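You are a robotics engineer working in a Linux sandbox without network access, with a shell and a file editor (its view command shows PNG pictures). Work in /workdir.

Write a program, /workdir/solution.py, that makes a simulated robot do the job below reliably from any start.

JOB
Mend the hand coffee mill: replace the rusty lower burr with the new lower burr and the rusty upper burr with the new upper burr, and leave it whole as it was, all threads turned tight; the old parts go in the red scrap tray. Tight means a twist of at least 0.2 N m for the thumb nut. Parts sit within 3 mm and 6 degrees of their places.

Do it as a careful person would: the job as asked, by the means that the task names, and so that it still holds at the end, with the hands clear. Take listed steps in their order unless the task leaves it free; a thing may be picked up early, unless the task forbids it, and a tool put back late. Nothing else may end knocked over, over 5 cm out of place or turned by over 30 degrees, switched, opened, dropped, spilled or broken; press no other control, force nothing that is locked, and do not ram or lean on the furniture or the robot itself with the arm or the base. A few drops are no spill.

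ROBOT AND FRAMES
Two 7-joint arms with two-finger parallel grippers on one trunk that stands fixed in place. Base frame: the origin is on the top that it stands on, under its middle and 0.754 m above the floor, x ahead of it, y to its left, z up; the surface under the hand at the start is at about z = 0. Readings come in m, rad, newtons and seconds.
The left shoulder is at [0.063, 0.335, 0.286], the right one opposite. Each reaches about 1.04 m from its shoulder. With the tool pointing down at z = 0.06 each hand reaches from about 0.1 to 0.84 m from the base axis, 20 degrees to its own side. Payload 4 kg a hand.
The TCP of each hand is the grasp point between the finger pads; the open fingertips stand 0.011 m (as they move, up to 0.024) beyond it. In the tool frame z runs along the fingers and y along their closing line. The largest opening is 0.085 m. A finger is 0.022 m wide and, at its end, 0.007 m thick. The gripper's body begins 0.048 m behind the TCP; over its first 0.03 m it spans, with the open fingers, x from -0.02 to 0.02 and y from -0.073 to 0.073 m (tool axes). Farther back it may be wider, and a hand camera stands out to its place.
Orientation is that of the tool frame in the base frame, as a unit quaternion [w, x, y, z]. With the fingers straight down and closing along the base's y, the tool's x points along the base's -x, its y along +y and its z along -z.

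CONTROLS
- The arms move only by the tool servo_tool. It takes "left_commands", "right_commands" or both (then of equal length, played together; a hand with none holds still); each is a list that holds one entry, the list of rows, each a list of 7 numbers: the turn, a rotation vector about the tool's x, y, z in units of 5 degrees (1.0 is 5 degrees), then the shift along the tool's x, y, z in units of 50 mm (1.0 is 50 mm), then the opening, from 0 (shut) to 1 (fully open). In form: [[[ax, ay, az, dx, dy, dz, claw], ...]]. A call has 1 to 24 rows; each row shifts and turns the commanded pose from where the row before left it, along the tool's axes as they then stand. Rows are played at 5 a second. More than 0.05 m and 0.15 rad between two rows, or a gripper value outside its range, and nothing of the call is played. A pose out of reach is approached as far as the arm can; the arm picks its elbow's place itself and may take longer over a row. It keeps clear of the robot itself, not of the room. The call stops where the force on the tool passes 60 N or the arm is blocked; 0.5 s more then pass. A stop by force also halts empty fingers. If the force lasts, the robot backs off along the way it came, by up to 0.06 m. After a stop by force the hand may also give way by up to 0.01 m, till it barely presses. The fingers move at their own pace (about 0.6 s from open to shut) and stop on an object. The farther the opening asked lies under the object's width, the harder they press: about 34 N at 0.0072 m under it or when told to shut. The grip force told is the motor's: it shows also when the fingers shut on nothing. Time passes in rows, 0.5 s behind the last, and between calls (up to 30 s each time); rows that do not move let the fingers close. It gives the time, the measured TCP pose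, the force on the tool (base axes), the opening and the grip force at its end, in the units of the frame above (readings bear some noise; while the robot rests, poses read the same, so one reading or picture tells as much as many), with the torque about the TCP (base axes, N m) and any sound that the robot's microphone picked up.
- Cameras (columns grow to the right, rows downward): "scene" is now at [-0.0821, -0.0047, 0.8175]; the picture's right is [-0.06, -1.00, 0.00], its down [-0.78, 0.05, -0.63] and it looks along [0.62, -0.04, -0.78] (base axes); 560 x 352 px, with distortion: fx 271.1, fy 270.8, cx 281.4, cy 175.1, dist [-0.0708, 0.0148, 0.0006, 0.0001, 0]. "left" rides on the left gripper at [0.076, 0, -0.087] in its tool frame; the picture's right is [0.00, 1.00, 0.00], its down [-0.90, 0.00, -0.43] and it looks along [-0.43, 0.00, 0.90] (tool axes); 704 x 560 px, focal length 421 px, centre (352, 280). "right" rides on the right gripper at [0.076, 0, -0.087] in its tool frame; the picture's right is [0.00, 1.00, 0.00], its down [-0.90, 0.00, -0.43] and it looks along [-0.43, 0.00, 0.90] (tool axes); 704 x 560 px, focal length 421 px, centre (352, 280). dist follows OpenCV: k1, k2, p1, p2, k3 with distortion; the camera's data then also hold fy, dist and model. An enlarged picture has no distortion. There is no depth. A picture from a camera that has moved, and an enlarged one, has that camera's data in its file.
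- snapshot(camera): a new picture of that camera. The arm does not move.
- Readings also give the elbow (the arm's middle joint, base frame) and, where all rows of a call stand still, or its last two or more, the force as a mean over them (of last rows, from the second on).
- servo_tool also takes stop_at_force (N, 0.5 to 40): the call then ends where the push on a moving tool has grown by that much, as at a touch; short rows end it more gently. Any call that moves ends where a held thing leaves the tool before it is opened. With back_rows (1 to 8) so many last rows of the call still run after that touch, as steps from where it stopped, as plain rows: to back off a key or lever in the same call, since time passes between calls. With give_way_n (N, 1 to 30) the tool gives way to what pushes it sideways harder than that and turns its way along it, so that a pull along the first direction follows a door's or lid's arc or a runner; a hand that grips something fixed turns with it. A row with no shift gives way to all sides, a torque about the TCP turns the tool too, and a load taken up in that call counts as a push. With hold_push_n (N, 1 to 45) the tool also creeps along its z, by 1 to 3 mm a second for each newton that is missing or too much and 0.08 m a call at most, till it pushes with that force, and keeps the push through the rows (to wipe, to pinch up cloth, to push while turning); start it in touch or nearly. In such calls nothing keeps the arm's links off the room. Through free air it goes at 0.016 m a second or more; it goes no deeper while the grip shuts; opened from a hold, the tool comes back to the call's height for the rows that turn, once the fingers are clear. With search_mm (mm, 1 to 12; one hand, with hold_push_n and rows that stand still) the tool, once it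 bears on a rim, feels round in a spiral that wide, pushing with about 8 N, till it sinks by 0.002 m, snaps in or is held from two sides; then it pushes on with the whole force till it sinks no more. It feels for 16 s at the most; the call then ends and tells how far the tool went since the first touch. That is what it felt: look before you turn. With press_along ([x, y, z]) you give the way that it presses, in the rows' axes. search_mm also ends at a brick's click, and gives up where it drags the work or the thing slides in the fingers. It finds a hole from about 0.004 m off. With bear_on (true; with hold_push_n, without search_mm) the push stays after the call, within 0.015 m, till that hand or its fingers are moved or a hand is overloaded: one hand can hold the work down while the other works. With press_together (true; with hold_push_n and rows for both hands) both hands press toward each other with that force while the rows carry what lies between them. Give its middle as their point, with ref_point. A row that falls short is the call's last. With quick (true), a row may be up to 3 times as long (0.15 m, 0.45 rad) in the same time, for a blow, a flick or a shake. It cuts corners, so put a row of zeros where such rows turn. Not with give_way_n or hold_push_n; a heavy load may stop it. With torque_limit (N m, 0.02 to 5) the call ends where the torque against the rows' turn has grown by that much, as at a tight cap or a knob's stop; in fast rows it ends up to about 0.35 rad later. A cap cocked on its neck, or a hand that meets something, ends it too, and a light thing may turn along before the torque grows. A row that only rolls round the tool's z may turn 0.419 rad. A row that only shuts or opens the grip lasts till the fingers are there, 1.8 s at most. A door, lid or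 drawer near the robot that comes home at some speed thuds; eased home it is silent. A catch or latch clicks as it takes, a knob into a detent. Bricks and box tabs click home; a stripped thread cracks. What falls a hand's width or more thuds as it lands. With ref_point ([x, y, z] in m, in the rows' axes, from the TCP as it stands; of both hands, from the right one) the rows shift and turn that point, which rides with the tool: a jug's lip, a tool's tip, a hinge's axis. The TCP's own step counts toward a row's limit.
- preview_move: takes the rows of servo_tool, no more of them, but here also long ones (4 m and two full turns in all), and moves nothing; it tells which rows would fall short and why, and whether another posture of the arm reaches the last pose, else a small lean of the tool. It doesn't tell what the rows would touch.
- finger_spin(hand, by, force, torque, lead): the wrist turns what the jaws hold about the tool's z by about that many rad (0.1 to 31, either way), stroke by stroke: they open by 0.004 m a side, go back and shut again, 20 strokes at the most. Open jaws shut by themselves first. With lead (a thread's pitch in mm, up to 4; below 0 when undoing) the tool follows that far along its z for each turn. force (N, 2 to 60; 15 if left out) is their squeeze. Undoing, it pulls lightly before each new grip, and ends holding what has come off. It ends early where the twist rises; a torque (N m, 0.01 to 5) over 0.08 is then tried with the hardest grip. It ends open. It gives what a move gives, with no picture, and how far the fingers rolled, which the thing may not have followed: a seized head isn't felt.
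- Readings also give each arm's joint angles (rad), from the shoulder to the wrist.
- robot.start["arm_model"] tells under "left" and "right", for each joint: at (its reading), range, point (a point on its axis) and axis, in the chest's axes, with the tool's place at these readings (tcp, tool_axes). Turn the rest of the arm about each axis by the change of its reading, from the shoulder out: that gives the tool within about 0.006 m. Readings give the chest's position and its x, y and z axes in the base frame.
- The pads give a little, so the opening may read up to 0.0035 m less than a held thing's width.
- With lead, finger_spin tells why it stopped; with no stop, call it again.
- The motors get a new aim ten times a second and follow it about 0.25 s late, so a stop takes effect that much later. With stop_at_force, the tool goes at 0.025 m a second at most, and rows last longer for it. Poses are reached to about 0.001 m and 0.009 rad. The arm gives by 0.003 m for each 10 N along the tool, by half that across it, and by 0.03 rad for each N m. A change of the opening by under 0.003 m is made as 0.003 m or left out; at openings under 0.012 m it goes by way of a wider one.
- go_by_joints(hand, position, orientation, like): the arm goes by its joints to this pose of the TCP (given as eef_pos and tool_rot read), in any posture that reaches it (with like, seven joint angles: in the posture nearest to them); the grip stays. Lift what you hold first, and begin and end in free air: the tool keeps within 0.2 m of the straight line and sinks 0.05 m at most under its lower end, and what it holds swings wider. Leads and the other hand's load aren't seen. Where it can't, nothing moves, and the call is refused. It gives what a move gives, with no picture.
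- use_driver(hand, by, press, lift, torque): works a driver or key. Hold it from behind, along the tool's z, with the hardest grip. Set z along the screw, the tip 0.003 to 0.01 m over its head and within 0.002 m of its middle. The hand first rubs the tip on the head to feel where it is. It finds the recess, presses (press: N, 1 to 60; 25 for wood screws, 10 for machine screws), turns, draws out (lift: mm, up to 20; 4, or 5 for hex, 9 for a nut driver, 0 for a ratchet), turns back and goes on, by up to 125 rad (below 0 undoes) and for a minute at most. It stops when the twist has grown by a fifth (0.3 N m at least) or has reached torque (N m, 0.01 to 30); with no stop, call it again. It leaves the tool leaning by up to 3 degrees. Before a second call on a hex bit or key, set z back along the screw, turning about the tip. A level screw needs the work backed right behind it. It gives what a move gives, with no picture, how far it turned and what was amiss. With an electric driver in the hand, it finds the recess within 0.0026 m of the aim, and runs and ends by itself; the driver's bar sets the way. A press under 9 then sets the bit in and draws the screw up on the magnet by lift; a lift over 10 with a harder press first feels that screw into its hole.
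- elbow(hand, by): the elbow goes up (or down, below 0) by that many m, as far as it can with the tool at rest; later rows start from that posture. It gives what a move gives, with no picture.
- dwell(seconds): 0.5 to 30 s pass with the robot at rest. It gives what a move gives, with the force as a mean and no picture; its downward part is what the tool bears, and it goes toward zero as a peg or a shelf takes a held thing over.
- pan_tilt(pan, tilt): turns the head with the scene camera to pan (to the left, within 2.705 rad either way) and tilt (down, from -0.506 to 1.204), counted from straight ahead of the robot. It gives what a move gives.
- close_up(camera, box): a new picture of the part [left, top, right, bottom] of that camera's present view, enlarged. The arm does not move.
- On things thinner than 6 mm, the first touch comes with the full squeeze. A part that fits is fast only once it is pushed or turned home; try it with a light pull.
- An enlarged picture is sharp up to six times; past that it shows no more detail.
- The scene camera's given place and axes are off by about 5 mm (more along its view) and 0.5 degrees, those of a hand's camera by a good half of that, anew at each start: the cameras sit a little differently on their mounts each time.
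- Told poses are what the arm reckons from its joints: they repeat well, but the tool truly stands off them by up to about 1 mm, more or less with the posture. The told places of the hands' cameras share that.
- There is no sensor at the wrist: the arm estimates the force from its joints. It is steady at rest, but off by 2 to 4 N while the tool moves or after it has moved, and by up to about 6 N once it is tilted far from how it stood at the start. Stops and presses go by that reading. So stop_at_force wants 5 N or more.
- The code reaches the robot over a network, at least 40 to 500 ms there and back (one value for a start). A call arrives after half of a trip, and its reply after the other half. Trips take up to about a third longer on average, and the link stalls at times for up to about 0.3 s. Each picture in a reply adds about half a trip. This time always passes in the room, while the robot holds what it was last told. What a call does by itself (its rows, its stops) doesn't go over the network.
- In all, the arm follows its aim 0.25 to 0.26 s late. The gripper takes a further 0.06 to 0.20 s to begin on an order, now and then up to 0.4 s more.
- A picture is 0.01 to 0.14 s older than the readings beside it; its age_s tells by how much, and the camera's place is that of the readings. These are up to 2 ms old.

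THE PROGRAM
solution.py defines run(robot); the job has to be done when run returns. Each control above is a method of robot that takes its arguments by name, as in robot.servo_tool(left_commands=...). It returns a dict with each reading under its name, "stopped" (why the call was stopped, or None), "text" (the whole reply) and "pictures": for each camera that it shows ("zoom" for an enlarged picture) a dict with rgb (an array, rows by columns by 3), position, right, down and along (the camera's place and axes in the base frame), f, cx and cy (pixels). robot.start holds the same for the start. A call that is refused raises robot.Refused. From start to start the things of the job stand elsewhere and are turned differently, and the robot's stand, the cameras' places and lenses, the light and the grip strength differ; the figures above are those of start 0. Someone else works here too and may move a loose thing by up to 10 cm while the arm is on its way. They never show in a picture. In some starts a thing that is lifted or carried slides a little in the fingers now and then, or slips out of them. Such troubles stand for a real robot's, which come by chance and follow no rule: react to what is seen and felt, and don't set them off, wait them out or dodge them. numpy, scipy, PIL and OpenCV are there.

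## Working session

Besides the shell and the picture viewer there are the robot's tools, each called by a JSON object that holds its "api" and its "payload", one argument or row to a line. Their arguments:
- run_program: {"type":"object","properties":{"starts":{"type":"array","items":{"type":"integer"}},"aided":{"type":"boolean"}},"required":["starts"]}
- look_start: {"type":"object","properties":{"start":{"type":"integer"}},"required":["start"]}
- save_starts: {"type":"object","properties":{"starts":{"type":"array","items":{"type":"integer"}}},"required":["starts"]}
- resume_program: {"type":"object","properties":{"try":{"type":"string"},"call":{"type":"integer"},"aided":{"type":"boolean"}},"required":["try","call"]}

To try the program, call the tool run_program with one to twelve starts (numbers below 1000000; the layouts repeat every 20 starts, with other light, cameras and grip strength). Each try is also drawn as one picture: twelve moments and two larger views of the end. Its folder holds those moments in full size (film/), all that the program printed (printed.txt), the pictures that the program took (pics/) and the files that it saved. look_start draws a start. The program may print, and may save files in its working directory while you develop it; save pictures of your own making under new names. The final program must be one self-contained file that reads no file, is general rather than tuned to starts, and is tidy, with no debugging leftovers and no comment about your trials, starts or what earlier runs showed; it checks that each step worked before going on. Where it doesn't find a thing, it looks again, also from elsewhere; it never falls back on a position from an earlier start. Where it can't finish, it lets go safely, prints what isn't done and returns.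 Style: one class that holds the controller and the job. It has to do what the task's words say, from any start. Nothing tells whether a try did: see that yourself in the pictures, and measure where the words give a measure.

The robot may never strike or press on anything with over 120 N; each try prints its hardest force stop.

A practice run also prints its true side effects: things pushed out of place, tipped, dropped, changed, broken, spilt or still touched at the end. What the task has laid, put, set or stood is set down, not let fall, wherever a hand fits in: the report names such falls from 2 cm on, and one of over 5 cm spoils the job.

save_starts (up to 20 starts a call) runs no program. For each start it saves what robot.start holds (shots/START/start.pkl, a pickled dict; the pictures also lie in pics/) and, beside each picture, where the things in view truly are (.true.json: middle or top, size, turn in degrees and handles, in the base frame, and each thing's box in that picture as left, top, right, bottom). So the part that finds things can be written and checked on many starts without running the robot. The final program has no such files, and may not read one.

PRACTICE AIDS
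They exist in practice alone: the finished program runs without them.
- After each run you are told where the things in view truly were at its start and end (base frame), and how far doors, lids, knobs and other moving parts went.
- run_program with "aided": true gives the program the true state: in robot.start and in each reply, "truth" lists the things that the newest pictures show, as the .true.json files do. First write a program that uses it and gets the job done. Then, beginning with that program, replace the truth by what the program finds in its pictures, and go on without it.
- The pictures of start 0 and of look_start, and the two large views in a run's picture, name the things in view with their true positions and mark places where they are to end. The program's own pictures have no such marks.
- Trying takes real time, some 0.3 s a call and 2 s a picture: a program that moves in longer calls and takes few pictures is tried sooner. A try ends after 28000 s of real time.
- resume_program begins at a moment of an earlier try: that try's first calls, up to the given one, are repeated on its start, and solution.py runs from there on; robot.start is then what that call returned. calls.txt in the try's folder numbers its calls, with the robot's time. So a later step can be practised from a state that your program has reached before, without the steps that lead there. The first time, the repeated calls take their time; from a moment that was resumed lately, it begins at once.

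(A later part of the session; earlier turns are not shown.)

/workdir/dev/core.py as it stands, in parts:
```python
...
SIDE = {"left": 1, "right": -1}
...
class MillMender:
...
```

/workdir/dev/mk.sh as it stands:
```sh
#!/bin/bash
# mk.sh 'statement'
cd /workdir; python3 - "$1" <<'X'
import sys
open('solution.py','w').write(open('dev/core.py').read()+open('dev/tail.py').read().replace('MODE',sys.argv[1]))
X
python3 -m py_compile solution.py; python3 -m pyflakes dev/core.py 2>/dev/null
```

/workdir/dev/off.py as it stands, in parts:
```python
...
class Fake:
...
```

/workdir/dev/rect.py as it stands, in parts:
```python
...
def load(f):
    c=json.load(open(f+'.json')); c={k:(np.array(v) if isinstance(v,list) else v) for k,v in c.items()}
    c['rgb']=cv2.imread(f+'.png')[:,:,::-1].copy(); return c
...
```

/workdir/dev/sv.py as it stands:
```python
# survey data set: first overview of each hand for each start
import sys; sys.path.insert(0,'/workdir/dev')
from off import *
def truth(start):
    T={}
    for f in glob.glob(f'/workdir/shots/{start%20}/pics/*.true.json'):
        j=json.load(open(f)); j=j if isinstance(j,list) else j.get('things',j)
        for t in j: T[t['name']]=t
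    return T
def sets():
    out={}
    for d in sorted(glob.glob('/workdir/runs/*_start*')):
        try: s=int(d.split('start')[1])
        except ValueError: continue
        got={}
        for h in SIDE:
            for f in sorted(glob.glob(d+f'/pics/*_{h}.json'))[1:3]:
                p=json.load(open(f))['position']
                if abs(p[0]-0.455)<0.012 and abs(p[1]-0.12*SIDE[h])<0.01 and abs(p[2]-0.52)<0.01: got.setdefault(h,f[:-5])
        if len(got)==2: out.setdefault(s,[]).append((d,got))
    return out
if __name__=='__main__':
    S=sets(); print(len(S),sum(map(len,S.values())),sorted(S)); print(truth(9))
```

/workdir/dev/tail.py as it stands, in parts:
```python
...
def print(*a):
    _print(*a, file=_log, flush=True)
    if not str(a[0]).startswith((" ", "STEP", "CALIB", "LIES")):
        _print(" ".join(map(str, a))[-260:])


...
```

```bash
cd /workdir/dev && cat > t18.py <<'X'
from sv import *
rows=[]
for s in list(range(20))+list(range(2000,2080)):
    Fake.start=pickle.load(open(f'/workdir/shots/{s}/start.pkl','rb')); q=MillMender(Fake()); r=[s]
    for h in SIDE:
        c=q.colour_cast[h]; rgb=np.float32(Fake.start['pictures'][h]['rgb']); g=rgb[:,:,1]
        noise=np.median(np.abs(g-cv2.medianBlur(g,3))); 
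        sharp=np.percentile(np.abs(cv2.Laplacian(cv2.GaussianBlur(np.log(g+10),(0,0),0.7),-1)),99.5)
        r+=[c[0]-c[2],-(c[0]+c[2])/2,np.percentile(g,65),(rgb.max(2)>250).mean()*100,np.mean(np.abs(g-cv2.medianBlur(g,3))),sharp]
    rows.append(r)
R=np.array(rows); N=['rb','g','bright','sat','noise','sharp']
for k in range(12):
    o=np.argsort(R[:,k+1]); print('LR'[k//6],N[k%6],[(int(R[i,0]),round(float(R[i,k+1]),2)) for i in o[:3]],round(np.median(R[:,k+1]),2),[(int(R[i,0]),round(float(R[i,k+1]),2)) for i in o[-3:]])
X
python3 t18.py
```

```text
L rb [(2000, -0.11), (2018, -0.08), (6, -0.07)] 0.03 [(19, 0.15), (11, 0.15), (2054, 0.17)]
L g [(2071, -0.01), (2025, -0.01), (2055, -0.01)] 0.01 [(2075, 0.03), (2062, 0.03), (2015, 0.04)]
L bright [(2056, 100.0), (2030, 106.0), (2029, 107.0)] 131.0 [(13, 155.0), (2014, 156.0), (2075, 158.0)]
L sat [(0, 0.0), (1, 0.0), (2, 0.0)] 0.0 [(17, 0.69), (13, 0.85), (2054, 1.74)]
L noise [(2052, 0.52), (2049, 0.53), (2078, 0.55)] 1.32 [(2032, 2.36), (2045, 2.48), (2054, 2.53)]
L sharp [(2052, 0.2), (2015, 0.21), (2079, 0.22)] 0.39 [(2007, 0.73), (2056, 0.74), (2071, 0.75)]
R rb [(15, -0.15), (3, -0.14), (2070, -0.13)] -0.0 [(19, 0.1), (2005, 0.12), (2077, 0.13)]
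R g [(2007, -0.04), (2012, -0.03), (2037, -0.03)] 0.0 [(2054, 0.02), (15, 0.03), (2075, 0.03)]
R bright [(2000, 110.0), (2047, 111.0), (2067, 113.0)] 131.0 [(13, 158.0), (2010, 159.0), (2014, 161.0)]
R sat [(0, 0.0), (1, 0.0), (5, 0.0)] 0.01 [(2055, 3.48), (2013, 3.51), (2074, 4.19)]
R noise [(2025, 0.5), (2016, 0.56), (11, 0.56)] 1.18 [(6, 2.48), (8, 2.53), (2064, 2.59)]
R sharp [(2011, 0.21), (2078, 0.22), (2051, 0.22)] 0.37 [(2062, 0.69), (2067, 0.71), (2064, 0.77)]
```

```bash
cd /workdir && cp dev/core.py dev/core_034.py && dev/mk.sh 'm.mend()' && awk 'length>100' dev/core.py
```

```text
(no output)
```

{"api": "run_program", "payload": {
  "starts": [1029,1031,1022,2054,2000,2052,2015,2011,2064,2074,2077,2078]
}}

```text
start 1029: the program ran to its end; ended at 975 s after 409 calls; force stops 0; side effects: none; picture: runs/038_start1029/film.png
truly, at the start (base frame, m): new lower burr middle [0.618, -0.226, 0.019], turned -94.0 degrees; new upper burr middle [0.595, -0.3, 0.023], turned 90.0 degrees; burr housing middle [0.555, -0.03, 0.139], turned 90.0 degrees; bean hopper middle [0.555, -0.03, 0.191], turned 90.0 degrees; mill crank middle [0.555, 0.014, 0.246], turned 90.0 degrees; thumb nut middle [0.555, -0.03, 0.247], turned 90.0 degrees; mill scrap top [0.595, 0.225, 0.016], turned 90.0 degrees; coffee mill leaflet middle [0.225, -0.03, 0.133], turned 90.0 degrees
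truly, at the end (base frame, m): new lower burr middle [0.556, -0.03, 0.123], turned -94.0 degrees; new upper burr middle [0.556, -0.03, 0.14], turned 41.0 degrees; burr housing middle [0.555, -0.029, 0.139], turned 136.0 degrees; bean hopper middle [0.555, -0.03, 0.191], turned 91.0 degrees; mill crank middle [0.555, 0.013, 0.246], turned 91.0 degrees; thumb nut middle [0.555, -0.03, 0.247], turned 73.0 degrees; rusty lower burr middle [0.596, 0.259, 0.023], turned 90.0 degrees; rusty upper burr middle [0.595, 0.193, 0.027], turned 90.0 degrees; mill scrap top [0.595, 0.226, 0.016], turned 90.0 degrees; red scrap tray middle [0.595, 0.226, 0.025], turned 90.0 degrees; icing tip middle [0.18, -0.33, 0.019], turned 99.0 degrees
Mishap: the new upper burr slipped out of the fingers.
Mishap: the housing has shifted in the fingers.
TWIST 0.3 True ['fingers rolled: 0.017', 'stopped: the twist at the wrist rose to the torque asked for'] gap 0.14 [None, None]
TWIST 0.4 True ['fingers rolled: 0.017', 'stopped: the twist at the wrist rose to the torque asked for'] gap 0.14 [None, None]
The mill is mended.

start 1031: the program ran to its end; ended at 781 s after 366 calls; force stops 0; side effects: none; picture: runs/038_start1031/film.png
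truly, at the start (base frame, m): new lower burr middle [0.66, -0.156, 0.015], turned -21.0 degrees; new upper burr middle [0.595, -0.3, 0.023], turned 90.0 degrees; burr housing middle [0.555, -0.03, 0.139], turned 90.0 degrees; bean hopper middle [0.555, -0.03, 0.191], turned 90.0 degrees; mill crank middle [0.555, 0.014, 0.246], turned 90.0 degrees; thumb nut middle [0.555, -0.03, 0.247], turned 90.0 degrees; mill scrap top [0.595, 0.225, 0.016], turned 90.0 degrees; coffee mill leaflet middle [0.225, -0.03, 0.133], turned 90.0 degrees; coffee mill base middle [0.558, -0.03, 0.131], turned 90.0 degrees; oak work board middle [0.53, -0.03, 0.006], turned 90.0 degrees; icing tip middle [0.18, -0.33, 0.019], turned 99.0 degrees
truly, at the end (base frame, m): new lower burr middle [0.555, -0.031, 0.123], turned -20.0 degrees; new upper burr middle [0.555, -0.03, 0.14], turned 90.0 degrees; burr housing middle [0.554, -0.03, 0.139], turned 90.0 degrees; bean hopper middle [0.555, -0.031, 0.191], turned 90.0 degrees; mill crank middle [0.555, 0.013, 0.246], turned 90.0 degrees; thumb nut middle [0.555, -0.03, 0.247], turned 73.0 degrees; rusty lower burr middle [0.595, 0.258, 0.023], turned 90.0 degrees; rusty upper burr middle [0.596, 0.192, 0.027], turned 90.0 degrees; mill scrap top [0.595, 0.226, 0.016], turned 90.0 degrees; red scrap tray middle [0.595, 0.226, 0.025], turned 90.0 degrees; icing tip middle [0.18, -0.33, 0.019], turned 99.0 degrees
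TWIST 0.3 True ['fingers rolled: 0.017', 'stopped: the twist at the wrist rose to the torque asked for'] gap 0.15 [None, None]
TWIST 0.4 True ['fingers rolled: 0.017', 'stopped: the twist at the wrist rose to the torque asked for'] gap 0.15 [None, None]
The mill is mended.

start 1022: the program ran to its end; ended at 923 s after 366 calls; force stops 0; side effects: none; picture: runs/038_start1022/film.png
truly, at the start (base frame, m): new lower burr middle [0.711, -0.258, 0.007], turned 14.0 degrees; new upper burr middle [0.595, -0.3, 0.023], turned 90.0 degrees; burr housing middle [0.555, -0.03, 0.139], turned 90.0 degrees; bean hopper middle [0.555, -0.03, 0.191], turned 90.0 degrees; mill crank middle [0.555, 0.014, 0.246], turned 90.0 degrees; thumb nut middle [0.555, -0.03, 0.247], turned 90.0 degrees; mill scrap top [0.595, 0.225, 0.016], turned 90.0 degrees; coffee mill leaflet middle [0.225, -0.03, 0.133], turned 90.0 degrees; coffee mill base middle [0.558, -0.03, 0.131], turned 90.0 degrees; oak work board middle [0.53, -0.03, 0.006], turned 90.0 degrees; icing tip middle [0.18, -0.33, 0.019], turned 99.0 degrees; red scrap tray middle [0.595, 0.225, 0.025], turned 90.0 degrees
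truly, at the end (base frame, m): new lower burr middle [0.556, -0.03, 0.123], turned -7.0 degrees; new upper burr middle [0.556, -0.029, 0.14], turned 91.0 degrees; burr housing middle [0.556, -0.031, 0.139], turned 91.0 degrees; bean hopper middle [0.556, -0.03, 0.191], turned 91.0 degrees; mill crank middle [0.555, 0.014, 0.246], turned 91.0 degrees; thumb nut middle [0.555, -0.03, 0.247], turned 70.0 degrees; rusty lower burr middle [0.597, 0.257, 0.023], turned 91.0 degrees; rusty upper burr middle [0.597, 0.191, 0.027], turned 91.0 degrees; mill scrap top [0.596, 0.225, 0.016], turned 90.0 degrees; red scrap tray middle [0.596, 0.225, 0.025], turned 90.0 degrees; icing tip middle [0.18, -0.33, 0.019], turned 99.0 degrees
TWIST 0.3 True ['fingers rolled: 0.017', 'stopped: the twist at the wrist rose to the torque asked for'] gap 0.16 [None, None]
TWIST 0.4 True ['fingers rolled: 0.017', 'stopped: the twist at the wrist rose to the torque asked for'] gap 0.16 [None, None]
The mill is mended.

start 2054: the program ran to its end; ended at 1014 s after 390 calls; force stops 0; side effects: none; picture: runs/038_start2054/film.png
truly, at the start (base frame, m): new lower burr middle [0.566, -0.325, 0.017], turned 93.0 degrees; new upper burr middle [0.545, -0.25, 0.023], turned 90.0 degrees; burr housing middle [0.505, 0.02, 0.139], turned 90.0 degrees; bean hopper middle [0.505, 0.02, 0.191], turned 90.0 degrees; mill crank middle [0.505, 0.064, 0.246], turned 90.0 degrees; thumb nut middle [0.505, 0.02, 0.247], turned 90.0 degrees; rusty upper burr middle [0.505, 0.02, 0.14], turned 90.0 degrees; mill scrap top [0.545, 0.275, 0.016], turned 90.0 degrees; coffee mill leaflet middle [0.175, 0.02, 0.133], turned 90.0 degrees; coffee mill base middle [0.508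, 0.02, 0.131], turned 90.0 degrees
truly, at the end (base frame, m): new upper burr middle [0.505, 0.02, 0.14], turned 91.0 degrees; burr housing middle [0.506, 0.02, 0.139], turned 90.0 degrees; bean hopper middle [0.505, 0.02, 0.191], turned 89.0 degrees; mill crank middle [0.504, 0.064, 0.246], turned 91.0 degrees; thumb nut middle [0.505, 0.02, 0.247], turned 116.0 degrees; rusty lower burr middle [0.545, 0.308, 0.023], turned 90.0 degrees; rusty upper burr middle [0.544, 0.24, 0.027], turned 90.0 degrees; mill scrap top [0.544, 0.275, 0.016], turned 90.0 degrees; red scrap tray middle [0.544, 0.275, 0.025], turned 90.0 degrees
Mishap: the fingers did not close on the thumb nut.
NUT 1 327 None 
TWIST 0.3 False ['fingers rolled: 1.501'] gap 4.58 [None, None]
TWIST 0.3 False ['fingers rolled: 1.501'] gap 2.87 [None, None]
TWIST 0.3 True ['fingers rolled: 0.017', 'stopped: the twist at the wrist rose to the torque asked for'] gap 0.76 [None, None]
TWIST 0.4 True ['fingers rolled: 0.017', 'stopped: the twist at the wrist rose to the torque asked for'] gap 0.76 [None, None]
The mill is mended.

start 2000: the program ran to its end; ended at 765 s after 362 calls; force stops 0; side effects: none; picture: runs/038_start2000/film.png
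truly, at the start (base frame, m): new lower burr middle [0.486, -0.175, 0.019], turned 176.0 degrees; new upper burr middle [0.545, -0.25, 0.023], turned 90.0 degrees; burr housing middle [0.505, 0.02, 0.139], turned 90.0 degrees; bean hopper middle [0.505, 0.02, 0.191], turned 90.0 degrees; mill crank middle [0.505, 0.064, 0.246], turned 90.0 degrees; thumb nut middle [0.505, 0.02, 0.247], turned 90.0 degrees; mill scrap top [0.545, 0.275, 0.016], turned 90.0 degrees; coffee mill leaflet middle [0.175, 0.02, 0.133], turned 90.0 degrees; coffee mill base middle [0.508, 0.02, 0.131], turned 90.0 degrees; oak work board middle [0.48, 0.02, 0.006], turned 90.0 degrees
truly, at the end (base frame, m): new lower burr middle [0.505, 0.02, 0.123], turned 159.0 degrees; new upper burr middle [0.505, 0.021, 0.14], turned 91.0 degrees; burr housing middle [0.504, 0.019, 0.139], turned 83.0 degrees; bean hopper middle [0.504, 0.019, 0.191], turned 89.0 degrees; mill crank middle [0.503, 0.063, 0.246], turned 92.0 degrees; thumb nut middle [0.505, 0.02, 0.247], turned 71.0 degrees; rusty lower burr middle [0.546, 0.307, 0.023], turned 91.0 degrees; rusty upper burr middle [0.546, 0.24, 0.027], turned 91.0 degrees; mill scrap top [0.546, 0.276, 0.016], turned 90.0 degrees; red scrap tray middle [0.546, 0.276, 0.025], turned 90.0 degrees
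TWIST 0.3 True ['fingers rolled: 0.017', 'stopped: the twist at the wrist rose to the torque asked for'] gap 0.14 [None, None]
TWIST 0.4 True ['fingers rolled: 0.017', 'stopped: the twist at the wrist rose to the torque asked for'] gap 0.14 [None, None]
The mill is mended.

start 2052: the program ran to its end; ended at 850 s after 371 calls; force stops 0; side effects: none; picture: runs/038_start2052/film.png
truly, at the start (base frame, m): new lower burr middle [0.622, -0.18, 0.013], turned 97.0 degrees; new upper burr middle [0.545, -0.25, 0.023], turned 90.0 degrees; burr housing middle [0.505, 0.02, 0.139], turned 90.0 degrees; bean hopper middle [0.505, 0.02, 0.191], turned 90.0 degrees; mill crank middle [0.505, 0.064, 0.246], turned 90.0 degrees; thumb nut middle [0.505, 0.02, 0.247], turned 90.0 degrees; rusty upper burr middle [0.505, 0.02, 0.14], turned 90.0 degrees; mill scrap top [0.545, 0.275, 0.016], turned 90.0 degrees; coffee mill leaflet middle [0.175, 0.02, 0.133], turned 90.0 degrees; coffee mill base middle [0.508, 0.02, 0.131], turned 90.0 degrees; oak work board middle [0.48, 0.02, 0.006], turned 90.0 degrees; red scrap tray middle [0.545, 0.275, 0.025], turned 90.0 degrees
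truly, at the end (base frame, m): new lower burr middle [0.506, 0.02, 0.123], turned 99.0 degrees; new upper burr middle [0.505, 0.02, 0.14], turned 90.0 degrees; burr housing middle [0.506, 0.019, 0.139], turned 90.0 degrees; bean hopper middle [0.506, 0.02, 0.191], turned 91.0 degrees; mill crank middle [0.505, 0.063, 0.246], turned 90.0 degrees; thumb nut middle [0.505, 0.02, 0.247], turned 73.0 degrees; rusty lower burr middle [0.547, 0.309, 0.023], turned 91.0 degrees; rusty upper burr middle [0.546, 0.24, 0.027], turned 91.0 degrees; mill scrap top [0.546, 0.276, 0.016], turned 90.0 degrees; red scrap tray middle [0.546, 0.276, 0.025], turned 90.0 degrees
TWIST 0.3 True ['fingers rolled: 0.017', 'stopped: the twist at the wrist rose to the torque asked for'] gap 0.15 [None, None]
TWIST 0.4 True ['fingers rolled: 0.017', 'stopped: the twist at the wrist rose to the torque asked for'] gap 0.15 [None, None]
The mill is mended.

start 2015: the program ran to its end; ended at 830 s after 361 calls; force stops 0; side effects: none; picture: runs/038_start2015/film.png
truly, at the start (base frame, m): new lower burr middle [0.659, -0.202, 0.016], turned -142.0 degrees; new upper burr middle [0.595, -0.3, 0.023], turned 90.0 degrees; burr housing middle [0.555, -0.03, 0.139], turned 90.0 degrees; bean hopper middle [0.555, -0.03, 0.191], turned 90.0 degrees; mill crank middle [0.555, 0.014, 0.246], turned 90.0 degrees; thumb nut middle [0.555, -0.03, 0.247], turned 90.0 degrees; mill scrap top [0.595, 0.225, 0.016], turned 90.0 degrees; coffee mill leaflet middle [0.225, -0.03, 0.133], turned 90.0 degrees; red scrap tray middle [0.595, 0.225, 0.025], turned 90.0 degrees; coffee mill base middle [0.558, -0.03, 0.131], turned 90.0 degrees
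truly, at the end (base frame, m): new lower burr middle [0.555, -0.029, 0.123], turned -141.0 degrees; new upper burr middle [0.555, -0.03, 0.14], turned 90.0 degrees; burr housing middle [0.555, -0.029, 0.139], turned 90.0 degrees; bean hopper middle [0.555, -0.03, 0.191], turned 91.0 degrees; mill crank middle [0.554, 0.013, 0.246], turned 91.0 degrees; thumb nut middle [0.555, -0.03, 0.247], turned 71.0 degrees; rusty lower burr middle [0.593, 0.259, 0.023], turned 91.0 degrees; rusty upper burr middle [0.594, 0.192, 0.027], turned 90.0 degrees; mill scrap top [0.593, 0.226, 0.016], turned 91.0 degrees; red scrap tray middle [0.593, 0.226, 0.025], turned 91.0 degrees; icing tip middle [0.18, -0.33, 0.019], turned 99.0 degrees
TWIST 0.3 True ['fingers rolled: 0.035', 'stopped: the twist at the wrist rose to the torque asked for'] gap 0.13 [None, None]
TWIST 0.4 True ['fingers rolled: 0.017', 'stopped: the twist at the wrist rose to the torque asked for'] gap 0.13 [None, None]
The mill is mended.

start 2011: the program ran to its end; ended at 774 s after 364 calls; force stops 0; side effects: none; picture: runs/038_start2011/film.png
truly, at the start (base frame, m): new lower burr middle [0.66, -0.156, 0.015], turned -21.0 degrees; new upper burr middle [0.595, -0.3, 0.023], turned 90.0 degrees; burr housing middle [0.555, -0.03, 0.139], turned 90.0 degrees; bean hopper middle [0.555, -0.03, 0.191], turned 90.0 degrees; mill crank middle [0.555, 0.014, 0.246], turned 90.0 degrees; thumb nut middle [0.555, -0.03, 0.247], turned 90.0 degrees; rusty upper burr middle [0.555, -0.03, 0.14], turned 90.0 degrees; mill scrap top [0.595, 0.225, 0.016], turned 90.0 degrees; coffee mill leaflet middle [0.225, -0.03, 0.133], turned 90.0 degrees; coffee mill base middle [0.558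, -0.03, 0.131], turned 90.0 degrees
truly, at the end (base frame, m): new lower burr middle [0.555, -0.029, 0.123], turned -11.0 degrees; new upper burr middle [0.555, -0.029, 0.14], turned 90.0 degrees; burr housing middle [0.555, -0.031, 0.139], turned 90.0 degrees; bean hopper middle [0.556, -0.031, 0.191], turned 88.0 degrees; mill crank middle [0.555, 0.013, 0.246], turned 90.0 degrees; thumb nut middle [0.555, -0.03, 0.247], turned 74.0 degrees; rusty lower burr middle [0.595, 0.259, 0.023], turned 91.0 degrees; rusty upper burr middle [0.595, 0.193, 0.027], turned 90.0 degrees; mill scrap top [0.595, 0.227, 0.016], turned 90.0 degrees; red scrap tray middle [0.595, 0.227, 0.025], turned 90.0 degrees; icing tip middle [0.18, -0.33, 0.019], turned 99.0 degrees
TWIST 0.3 True ['fingers rolled: 0.017', 'stopped: the twist at the wrist rose to the torque asked for'] gap 0.12 [None, None]
TWIST 0.4 True ['fingers rolled: 0.017', 'stopped: the twist at the wrist rose to the torque asked for'] gap 0.12 [None, None]
The mill is mended.

start 2064: the program ran to its end; ended at 985 s after 419 calls; force stops 0; side effects: none; picture: runs/038_start2064/film.png
truly, at the start (base frame, m): new lower burr middle [0.46, -0.247, 0.019], turned -100.0 degrees; new upper burr middle [0.545, -0.25, 0.023], turned 90.0 degrees; burr housing middle [0.505, 0.02, 0.139], turned 90.0 degrees; bean hopper middle [0.505, 0.02, 0.191], turned 90.0 degrees; mill crank middle [0.505, 0.064, 0.246], turned 90.0 degrees; thumb nut middle [0.505, 0.02, 0.247], turned 90.0 degrees; rusty upper burr middle [0.505, 0.02, 0.14], turned 90.0 degrees; mill scrap top [0.545, 0.275, 0.016], turned 90.0 degrees; coffee mill leaflet middle [0.175, 0.02, 0.133], turned 90.0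 degrees; coffee mill base middle [0.508, 0.02, 0.131], turned 90.0 degrees
truly, at the end (base frame, m): new lower burr middle [0.505, 0.021, 0.123], turned -180.0 degrees; new upper burr middle [0.505, 0.02, 0.14], turned 91.0 degrees; burr housing middle [0.506, 0.019, 0.139], turned 90.0 degrees; bean hopper middle [0.505, 0.02, 0.191], turned 89.0 degrees; mill crank middle [0.505, 0.063, 0.246], turned 90.0 degrees; thumb nut middle [0.505, 0.02, 0.247], turned 72.0 degrees; rusty lower burr middle [0.541, 0.308, 0.023], turned 89.0 degrees; rusty upper burr middle [0.542, 0.241, 0.027], turned 90.0 degrees; mill scrap top [0.542, 0.276, 0.016], turned 90.0 degrees; red scrap tray middle [0.542, 0.276, 0.025], turned 90.0 degrees
Mishap: the crank did not go onto its seat.
TWIST 0.3 True ['fingers rolled: 0.035', 'stopped: the twist at the wrist rose to the torque asked for'] gap 0.17 [None, None]
TWIST 0.4 True ['fingers rolled: 0.017', 'stopped: the twist at the wrist rose to the torque asked for'] gap 0.17 [None, None]
The mill is mended.

start 2074: the program ran to its end; ended at 987 s after 385 calls; force stops 0; side effects: none; picture: runs/038_start2074/film.png
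truly, at the start (base frame, m): new lower burr middle [0.566, -0.325, 0.017], turned 93.0 degrees; new upper burr middle [0.545, -0.25, 0.023], turned 90.0 degrees; burr housing middle [0.505, 0.02, 0.139], turned 90.0 degrees; bean hopper middle [0.505, 0.02, 0.191], turned 90.0 degrees; mill crank middle [0.505, 0.064, 0.246], turned 90.0 degrees; thumb nut middle [0.505, 0.02, 0.247], turned 90.0 degrees; rusty upper burr middle [0.505, 0.02, 0.14], turned 90.0 degrees; mill scrap top [0.545, 0.275, 0.016], turned 90.0 degrees; coffee mill leaflet middle [0.175, 0.02, 0.133], turned 90.0 degrees
truly, at the end (base frame, m): new upper burr middle [0.506, 0.02, 0.14], turned 91.0 degrees; burr housing middle [0.505, 0.02, 0.139], turned 90.0 degrees; bean hopper middle [0.505, 0.019, 0.191], turned 91.0 degrees; mill crank middle [0.505, 0.063, 0.246], turned 90.0 degrees; thumb nut middle [0.505, 0.02, 0.247], turned 73.0 degrees; rusty lower burr middle [0.54, 0.306, 0.023], turned 89.0 degrees; rusty upper burr middle [0.541, 0.239, 0.027], turned 90.0 degrees; mill scrap top [0.541, 0.275, 0.016], turned 90.0 degrees; red scrap tray middle [0.541, 0.275, 0.025], turned 90.0 degrees
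Mishap: something is in the way of the crank.
TWIST 0.3 True ['fingers rolled: 0.017', 'stopped: the twist at the wrist rose to the torque asked for'] gap 0.13 [None, None]
TWIST 0.4 True ['fingers rolled: 0.017', 'stopped: the twist at the wrist rose to the torque asked for'] gap 0.13 [None, None]
The mill is mended.

start 2077: the program ran to its end; ended at 804 s after 355 calls; force stops 0; side effects: none; picture: runs/038_start2077/film.png
truly, at the start (base frame, m): new lower burr middle [0.675, -0.189, 0.013], turned -134.0 degrees; new upper burr middle [0.595, -0.3, 0.023], turned 90.0 degrees; burr housing middle [0.555, -0.03, 0.139], turned 90.0 degrees; bean hopper middle [0.555, -0.03, 0.191], turned 90.0 degrees; mill crank middle [0.555, 0.014, 0.246], turned 90.0 degrees; thumb nut middle [0.555, -0.03, 0.247], turned 90.0 degrees; mill scrap top [0.595, 0.225, 0.016], turned 90.0 degrees; coffee mill leaflet middle [0.225, -0.03, 0.133], turned 90.0 degrees; coffee mill base middle [0.558, -0.03, 0.131], turned 90.0 degrees; oak work board middle [0.53, -0.03, 0.006], turned 90.0 degrees; red scrap tray middle [0.595, 0.225, 0.025], turned 90.0 degrees
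truly, at the end (base frame, m): new lower burr middle [0.554, -0.03, 0.123], turned -136.0 degrees; new upper burr middle [0.554, -0.03, 0.14], turned 90.0 degrees; burr housing middle [0.555, -0.03, 0.139], turned 90.0 degrees; bean hopper middle [0.555, -0.03, 0.191], turned 90.0 degrees; mill crank middle [0.554, 0.013, 0.246], turned 90.0 degrees; thumb nut middle [0.555, -0.03, 0.247], turned 74.0 degrees; rusty lower burr middle [0.591, 0.258, 0.023], turned 90.0 degrees; rusty upper burr middle [0.592, 0.193, 0.027], turned 90.0 degrees; mill scrap top [0.592, 0.226, 0.016], turned 90.0 degrees; red scrap tray middle [0.592, 0.226, 0.025], turned 90.0 degrees; icing tip middle [0.18, -0.33, 0.019], turned 99.0 degrees
TWIST 0.3 True ['fingers rolled: 0.017', 'stopped: the twist at the wrist rose to the torque asked for'] gap 0.17 [None, None]
TWIST 0.4 True ['fingers rolled: 0.017', 'stopped: the twist at the wrist rose to the torque asked for'] gap 0.17 [None, None]
The mill is mended.

start 2078: the program ran to its end; ended at 861 s after 369 calls; force stops 0; side effects: none; picture: runs/038_start2078/film.png
truly, at the start (base frame, m): new lower burr middle [0.512, -0.332, 0.015], turned 160.0 degrees; new upper burr middle [0.545, -0.25, 0.023], turned 90.0 degrees; burr housing middle [0.505, 0.02, 0.139], turned 90.0 degrees; bean hopper middle [0.505, 0.02, 0.191], turned 90.0 degrees; mill crank middle [0.505, 0.064, 0.246], turned 90.0 degrees; thumb nut middle [0.505, 0.02, 0.247], turned 90.0 degrees; rusty upper burr middle [0.505, 0.02, 0.14], turned 90.0 degrees; mill scrap top [0.545, 0.275, 0.016], turned 90.0 degrees; coffee mill leaflet middle [0.175, 0.02, 0.133], turned 90.0 degrees; coffee mill base middle [0.508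, 0.02, 0.131], turned 90.0 degrees; oak work board middle [0.48, 0.02, 0.006], turned 90.0 degrees; red scrap tray middle [0.545, 0.275, 0.025], turned 90.0 degrees
truly, at the end (base frame, m): new upper burr middle [0.505, 0.021, 0.14], turned 90.0 degrees; burr housing middle [0.505, 0.019, 0.139], turned 90.0 degrees; bean hopper middle [0.506, 0.019, 0.191], turned 89.0 degrees; mill crank middle [0.505, 0.064, 0.246], turned 90.0 degrees; thumb nut middle [0.505, 0.02, 0.247], turned 71.0 degrees; rusty lower burr middle [0.545, 0.31, 0.023], turned 90.0 degrees; rusty upper burr middle [0.544, 0.241, 0.027], turned 90.0 degrees; mill scrap top [0.544, 0.277, 0.016], turned 89.0 degrees; red scrap tray middle [0.544, 0.277, 0.025], turned 89.0 degrees
TWIST 0.3 True ['fingers rolled: 0.017', 'stopped: the twist at the wrist rose to the torque asked for'] gap 0.14 [None, None]
TWIST 0.4 True ['fingers rolled: 0.017', 'stopped: the twist at the wrist rose to the torque asked for'] gap 0.14 [None, None]
The mill is mended.
```

```bash
cd /workdir/runs && for s in 2054 2064 2074; do echo == $s; n=$(grep -n '^Mishap' 038_start$s/log.txt | head -1 | cut -d: -f1); sed -n "$((n-16)),$((n+8))p" 038_start$s/log.txt | sed -E 's/ j \[.*el \[[^]]*\]//' | cut -c1-260; done
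```

```text
== 2054
 FIT [309] crank sup 0.82 col 1.00 [505.6  19.9 283.6] lean 1.9 yaw -89.4 moved [0.6 0.2 0.3]
  [310] t772.7 rt1096 r travel.move [504.7  39.8 291.1] h-89.4 e [ 0.2 -0.1  0.1] [-0.1  0.1  0. ] F [-0.5, 0.3, 0.3] Tz -0.1 w 0.0139 
  [311] t774.1 rt1097 r thread_on.feel [504.6  39.9 281.2] h-89.4 e [ 0.1 -0.  -0.7] [-0.1  0.1  0. ] F [-0.8, 0.6, 1.4] Tz -0.02 w 0.0139 
  [312] t775.3 rt1099 r thread_on.move [504.5  39.9 281.4] h-89.4 e [-0.  -0.1  0.5] [-0.1  0.1  0. ] F [-0.9, 0.6, 1.5] Tz -0.01 w 0.0139 
  [313] t780.2 rt1111 r lower.feel [504.7  40.3 250.1] h-89.2 e [0.2 0.3 2.6] [ 0.1 -0.1  0.2] F [-0.9, 2.6, 5.9] Tz -0.07 w 0.0139 
  [314] t782.8 rt1118 r let_go.fingers [504.7  40.3 250. ] h-89.4 e [0.2 0.3 2.5] [-0.1  0.1  0. ] F [-0.8, 0.5, 1.3] Tz 0.0 w 0.036 
  [315] t784.3 rt1119 r travel.move [505.   40.  310.3] h-89.2 e [-0.1 -1.  -0.2] [0.2 0.2 0. ] F [-1.3, 0.9, 1.6] Tz 0.02 w 0.036 
 FIT [316] crank sup 0.81 col 0.94 [505.5  19.9 224.3] lean 0.0 yaw -88.9 moved [ 0.1 -0.   0.3]
 MISFIT crank 0.29 axis [505.5  19.9  12. ] lean 0.0 yaw -0.3
STEP bring ('right', 'thumb nut', 'mill') call 316 cpu 23
  [317] t795.4 rt1129 r find.travel [ 424.2 -131.   310.5] h69.8 e [0.  0.3 0.5] [-0.2 -0.3 -0.2] F [-0.3, 1.2, 1.0] Tz -0.16 w 0.036 
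  [318] t797.6 rt1131 r travel.move [ 424.1 -130.9   98.4] h69.8 e [-0.1  0.4 -0.7] [-0.2 -0.1 -0.2] F [0.1, 0.3, 0.5] Tz -0.02 w 0.042 
 FIT [319] thumb nut sup 0.83 col 1.00 [ 424.3 -131.2   11.6] lean 0.0 yaw 70.1 moved [ 0.1  0.  -0.4]
  [320] t800.0 rt1135 r travel.move [ 424.2 -131.3   83.7] h69.8 e [-0.1 -0.  -0.4] [-0.2 -0.3 -0.2] F [-0.9, 0.5, 1.2] Tz -0.09 w 0.042 
  [321] t804.2 rt1139 r close_in.feel [ 424.5 -130.6   38.6] h69.8 e [ 0.2  0.7 -0.5] [-0.2 -0.3 -0.2] F [-1.0, 0.6, 2.0] Tz -0.07 w 0.042 
  [322] t805.8 rt1141 r grip.fingers [ 424.4 -130.6   38.6] h69.8 e [ 0.1  0.7 -0.5] [-0.2 -0.3 -0.2] F [-1.0, 0.6, 1.9] Tz -0.1 w 0.0 
Mishap: the fingers did not close on the thumb nut.
  [323] t807.2 rt1142 r back_off.fingers [ 424.4 -130.6   38.6] h69.8 e [ 0.1  0.7 -0.5] [-0.2 -0.3 -0.2] F [-1.0, 0.5, 1.9] Tz -0.09 w 0.01 
  [324] t809.8 rt1144 r back_off.feel [ 424.1 -131.1   79.4] h69.8 e [-0.2  0.2  0.3] [-0.2 -0.3 -0.2] F [-0.9, 1.1, -0.2] Tz -0.13 w 0.01 
  [325] t812.2 rt1146 r travel.move [ 423.5 -131.1  310.1] h69.8 e [-0.8  0.2  0.1] [ 0.  -0.2 -0.2] F [-1.0, 0.0, 0.6] Tz -0.23 w 0.042 
  [326] t814.4 rt1148 r top_view.travel [497.4  -8.6 372.9] h69.9 e [ 0.1  0.2 -0.4] [-0.1  0.1 -0.1] F [-1.5, -0.5, 2.4] Tz -0.26 w 0.042 
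NUT 1 327 None 
  [328] t817.3 rt1151 r look_at.travel [ 416.7 -158.2  409.3] h69.8 e [-0.1 -0.2  0. ] [ 0.2  0.2 -0.2] F [-0.6, 1.4, 2.4] Tz -0.15 w 0.042 
  [330] t820.0 rt1153 r look_at.travel [ 488.2 -172.   375.2] h69.9 e [ 0.3  0.1 -0.1] [ 0.1  0.  -0.1] F [-2.4, 1.0, 2.8] Tz -0.24 w 0.042 
  [332] t825.0 rt1158 r look_at.travel [ 426.2 -342.1  311.4] h70.1 e [ 0.2  0.  -0.4] [-0.3  0.1  0.1] F [-1.4, -0.1, 4.1] Tz -0.33 w 0.042 
== 2064
  [317] t672.7 rt961 r thread_on.move [505.7  38.4 277.6] h-89.1 e [-0.4 -0.4 -0.2] [-0.  -0.2  0.1] F [0.3, -2.1, 1.4] Tz -0.18 w 0.014 
  [318] t674.3 rt965 r lower.feel [505.6  38.3 277.5] h-89.1 e [-0.5 -0.5 32.2] [-0.1 -0.1  0.1] F [0.0, -2.4, 2.4] Tz -0.25 w 0.014 ["stopped in row 4 (right hand): the force on the tool changed by as much as was asked; the commanded pose now lies on the row'
 FIT [319] crank sup 0.54 col 0.67 [504.5  19.9 253.4] lean 1.9 yaw -89.1 moved [-0.2  0.5 -0. ]
 FIT [319] crank sup 0.50 col 0.50 [495.   20.  255.3] lean 21.4 yaw -87.8 moved [-9.7  0.6  1.8]
  [320] t676.1 rt971 r lower.feel [505.6  38.3 277.5] h-89.1 e [-0.5 -0.5 32.4] [-0.1 -0.1  0.1] F [-0.2, -2.6, 2.7] Tz -0.26 w 0.014 ["stopped in row 5 (right hand): the force on the tool changed by as much as was asked; the commanded pose now lies on the row
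  [321] t693.4 rt1026 r put.thread_on [504.1  41.  277.7] h-88.6 e [-2.   2.2  0.2] [-0.3  0.1  0.6] F [-1.9, -4.0, 5.2] Tz -0.37 w 0.014 ['the right tool went since the first touch: [-0.0015, 0.0026, 0.0]']
  [322] t694.2 rt1029 r thread_on.move [504.4  40.9 277.8] h-89.1 e [ 0.2  0.  -0. ] [-0.   0.1  0.1] F [-2.4, -2.8, 6.6] Tz -0.32 w 0.014 
  [323] t696.2 rt1034 r lower.feel [504.4  41.4 273.9] h-89.2 e [ 0.2  0.5 28.8] [-0. -0. -0.] F [0.4, -1.1, -0.5] Tz -0.19 w 0.014 ["stopped in row 7 (right hand): the force on the tool changed by as much as was asked; the commanded pose now lies on the row's
  [324] t713.5 rt1088 r put.thread_on [505.4  42.8 273.4] h-90.5 e [ 1.2  1.9 -0.5] [ 0.3 -0.5 -1.3] F [1.7, -2.9, 6.6] Tz -0.18 w 0.014 ['the right tool went since the first touch: [-0.0001, 0.0011, -0.0003]']
  [325] t714.4 rt1091 r thread_on.move [504.2  43.6 273.2] h-88.2 e [-1.   0.6 -0.1] [-0.   0.3  1. ] F [0.4, -2.3, 5.8] Tz -0.28 w 0.014 
  [326] t715.9 rt1096 r lower.feel [504.   44.5 273.4] h-88.1 e [-1.2  1.5 28.2] [-0.1  0.3  1.1] F [0.6, -0.9, -0.1] Tz -0.12 w 0.014 ["stopped in row 4 (right hand): the force on the tool changed by as much as was asked; the commanded pose now lies on the ro
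  [327] t733.2 rt1150 r put.thread_on [504.5  46.1 273.3] h-88.0 e [-0.7  3.1 -0.1] [0.3 0.1 1.2] F [0.1, 0.4, 6.4] Tz -0.31 w 0.014 ['the right tool went since the first touch: [0.0003, 0.0014, 0.0001]']
  [328] t734.0 rt1153 r thread_on.move [504.8  45.6 273.1] h-88.9 e [-0.1 -0.6 -0.1] [-0.2 -0.2  0.2] F [1.1, 0.5, 6.2] Tz -0.32 w 0.014 
  [329] t735.5 rt1157 r lower.feel [504.9  44.7 273.3] h-88.9 e [ 0.  -1.5 28.2] [-0.2  0.1  0.2] F [0.1, -1.3, 0.7] Tz -0.3 w 0.014 ["stopped in row 4 (right hand): the force on the tool changed by as much as was asked; the commanded pose now lies on the row'
  [330] t752.8 rt1210 r put.thread_on [504.9  46.8 273. ] h-89.1 e [ 0.   0.6 -0.3] [-0.5 -0.   0.1] F [-2.2, -2.9, 3.3] Tz -0.24 w 0.014 ['the right tool went since the first touch: [0.0002, 0.0021, -0.0002]']
  [331] t753.7 rt1213 r thread_on.move [504.9  46.6 273.2] h-89.1 e [-0.  0.  0.] [ 0.1 -0.1  0.1] F [-1.0, -1.1, 4.0] Tz -0.26 w 0.014 
Mishap: the crank did not go onto its seat.
  [332] t754.7 rt1216 r lift.feel [504.8  46.4 278.4] h-89.2 e [-0.1 -0.2 -3.7] [ 0.1  0.1 -0. ] F [0.5, -1.8, -1.7] Tz -0.36 w 0.014 
  [333] t757.1 rt1220 r travel.move [505.6  45.6 309.6] h-89.2 e [ 0.8 -0.8 -0.4] [-0.1  0.1  0. ] F [-0.2, -1.9, -1.4] Tz -0.38 w 0.014 
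  [334] t759.9 rt1223 r travel.move [ 425.9 -240.8  309.3] h-89.0 e [-0.2 -0.8 -0.7] [0.3 0.1 0.2] F [-0.5, -0.2, -1.3] Tz -0.11 w 0.014 
 FIT [336] crank sup 0.40 col 0.17 [ 424.6 -259.8  286.1] lean 0.2 yaw -89.0 moved [-0.3  0.6  0.3]
 FIT [336] crank sup 0.41 col 0.31 [ 423.3 -253.7  293.4] lean 7.2 yaw -89.2 moved [-1.7  6.7  7.7]
  [337] t771.3 rt1239 r travel.move [ 426.4 -239.6   85.9] h-89.0 e [0.3 0.4 0.5] [0.4 0.1 0.2] F [-0.3, -1.6, -1.2] Tz -0.28 w 0.014 
  [338] t774.5 rt1244 r lower.feel [ 425.8 -239.7   40.4] h-89.2 e [-0.3  0.3  8.3] [ 0.4 -0.   0. ] F [0.2, -1.4, 0.6] Tz -0.19 w 0.014 ["stopped in row 12 (right hand): the force on the tool changed by as much as was asked; the commanded pose now lies on the
  [339] t775.5 rt1246 r let_go.fingers [ 425.8 -239.7   40.4] h-89.2 e [-0.3  0.3  0. ] [ 0.4 -0.   0. ] F [0.3, -1.5, 0.0] Tz -0.19 w 0.036 
== 2074
  [91] t252.6 rt406 r set_down.move [385.1 -89.6  81.7] h69.9 e [-0.1  0.3  0.1] [ 0.2  0.1 -0.1] F [-1.0, -0.7, 0.0] Tz -0.11 w 0.0417 
  [92] t254.0 rt408 r travel.move [384.4 -90.3  99.5] h69.9 e [-0.2 -0.   0. ] [-0.   0.3 -0.1] F [-1.3, -0.8, -1.2] Tz -0.1 w 0.0417 
 FIT [93] thumb nut sup 0.82 col 1.00 [385.  -91.1  11.9] lean 0.0 yaw 69.9 moved [ 0.4 -0.8 -0.1]
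STEP bring ('right', 'crank', 'bench') call 93 cpu 12
  [94] t256.5 rt411 r travel.move [384.  -90.  310.3] h69.9 e [-0.6  0.3  0.3] [ 0.   0.  -0.1] F [-1.2, -0.8, -0.9] Tz -0.12 w 0.0355 
  [95] t265.5 rt419 r find.travel [505.9  40.9 310.2] h-90.2 e [ 0.5 -0.  -0.3] [ 0.1 -0.2  0.1] F [-1.9, -1.8, -1.2] Tz 0.05 w 0.0355 
 FIT [96] crank sup 0.77 col 0.94 [505.5  19.8 224.1] lean 0.0 yaw -87.7 moved [ 0.2 -0.1  0.1]
  [97] t267.2 rt422 r travel.move [504.6  40.7 295.5] h-87.6 e [-0.  -0.1  0. ] [0.2 0.2 0.2] F [-1.7, -0.8, -0.7] Tz 0.05 w 0.0355 
  [98] t271.4 rt426 r close_in.feel [504.7  40.7 250.7] h-87.6 e [ 0.1 -0.1  0.2] [0.1 0.2 0.2] F [-0.3, -0.3, 0.9] Tz 0.06 w 0.0355 
  [99] t272.9 rt429 r grip.fingers [504.7  40.7 250.7] h-87.7 e [ 0.1 -0.1  0.2] [ 0.1  0.2 -0. ] F [-1.5, -0.4, 0.6] Tz 0.04 w 0.014 
  [100] t275.2 rt435 r lift.feel [504.4  40.5 284.4] h-87.7 e [-0.2 -0.3 -0.1] [ 0.1  0.2 -0. ] F [-1.5, -2.1, -2.8] Tz -0.18 w 0.014 
  [101] t277.2 rt439 r travel.move [505.1  40.8 309.9] h-87.7 e [ 0.5 -0.  -0.1] [ 0.1  0.2 -0. ] F [-1.9, -0.9, 1.1] Tz 0.08 w 0.014 
  [102] t280.1 rt443 r travel.move [ 425.3 -240.   310.3] h-89.4 e [ 0.  -0.7  0.3] [0.2 0.  0.3] F [-0.7, -0.8, -0.7] Tz -0.06 w 0.014 
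 FIT [104] crank sup 0.82 col 1.00 [ 426.3 -259.8  282.9] lean 1.3 yaw -89.3 moved [ 0.7  1.  -0.6]
  [105] t285.0 rt451 r travel.move [ 424.6 -241.3   90. ] h-89.8 e [-0.3 -0.4  0.2] [ 0.1 -0.1 -0.2] F [0.0, 0.0, -1.1] Tz 0.05 w 0.014 
  [106] t288.2 rt458 r lower.feel [ 424.9 -241.2   44.8] h-89.8 e [ 0.  -0.3  8.2] [ 0.2 -0.1 -0.2] F [-2.2, -2.5, 1.6] Tz 0.18 w 0.014 ["stopped in row 12 (right hand): the force on the tool changed by as much as was asked; the commanded pose now lies on the 
Mishap: something is in the way of the crank.
  [107] t290.3 rt462 r lift.feel [ 424.5 -241.1   70.2] h-89.8 e [-0.4 -0.2  0.3] [-0.   0.  -0.2] F [-0.7, -1.2, -2.3] Tz 0.08 w 0.014 
  [108] t294.7 rt469 r travel.move [ 424.9 -241.2  310.5] h-89.8 e [ 0.  -0.3  0.5] [-0.   0.  -0.2] F [-0.4, -2.0, -1.0] Tz 0.02 w 0.014 
 FIT [110] crank sup 0.75 col 1.00 [ 425.2 -260.7  282.4] lean 2.4 yaw -89.8 moved [-0.2 -0.2 -0.3]
  [111] t307.5 rt487 r travel.move [ 424.7 -241.5   90.6] h-89.7 e [-0.6  0.4 -0.3] [ 0.1 -0.1 -0.2] F [-0.9, 0.4, -0.6] Tz 0.17 w 0.014 
  [112] t311.6 rt494 r lower.feel [ 425.5 -241.6   40.9] h-89.5 e [0.2 0.3 2.7] [ 0.1 -0.2  0.1] F [0.0, -1.3, -1.9] Tz 0.11 w 0.014 ["stopped in row 15 (right hand): the force on the tool changed by as much as was asked; the commanded pose now lies on the row
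  [113] t313.4 rt498 r let_go.fingers [ 425.5 -241.7   40.8] h-89.6 e [ 0.2  0.2 -0.1] [ 0.2 -0.1 -0. ] F [-0.1, -1.3, -1.0] Tz 0.11 w 0.0359 
  [114] t314.6 rt499 r set_down.move [ 425.4 -241.5   81.1] h-89.6 e [0.1 0.4 0.2] [ 0.2 -0.2 -0. ] F [-0.9, -1.0, -1.0] Tz -0.03 w 0.0359 
  [115] t316.8 rt501 r travel.move [ 425.  -242.4  309.9] h-89.6 e [-0.3 -0.5 -0.1] [ 0.1 -0.3 -0. ] F [-1.9, 0.3, -1.9] Tz -0.21 w 0.0359 
```

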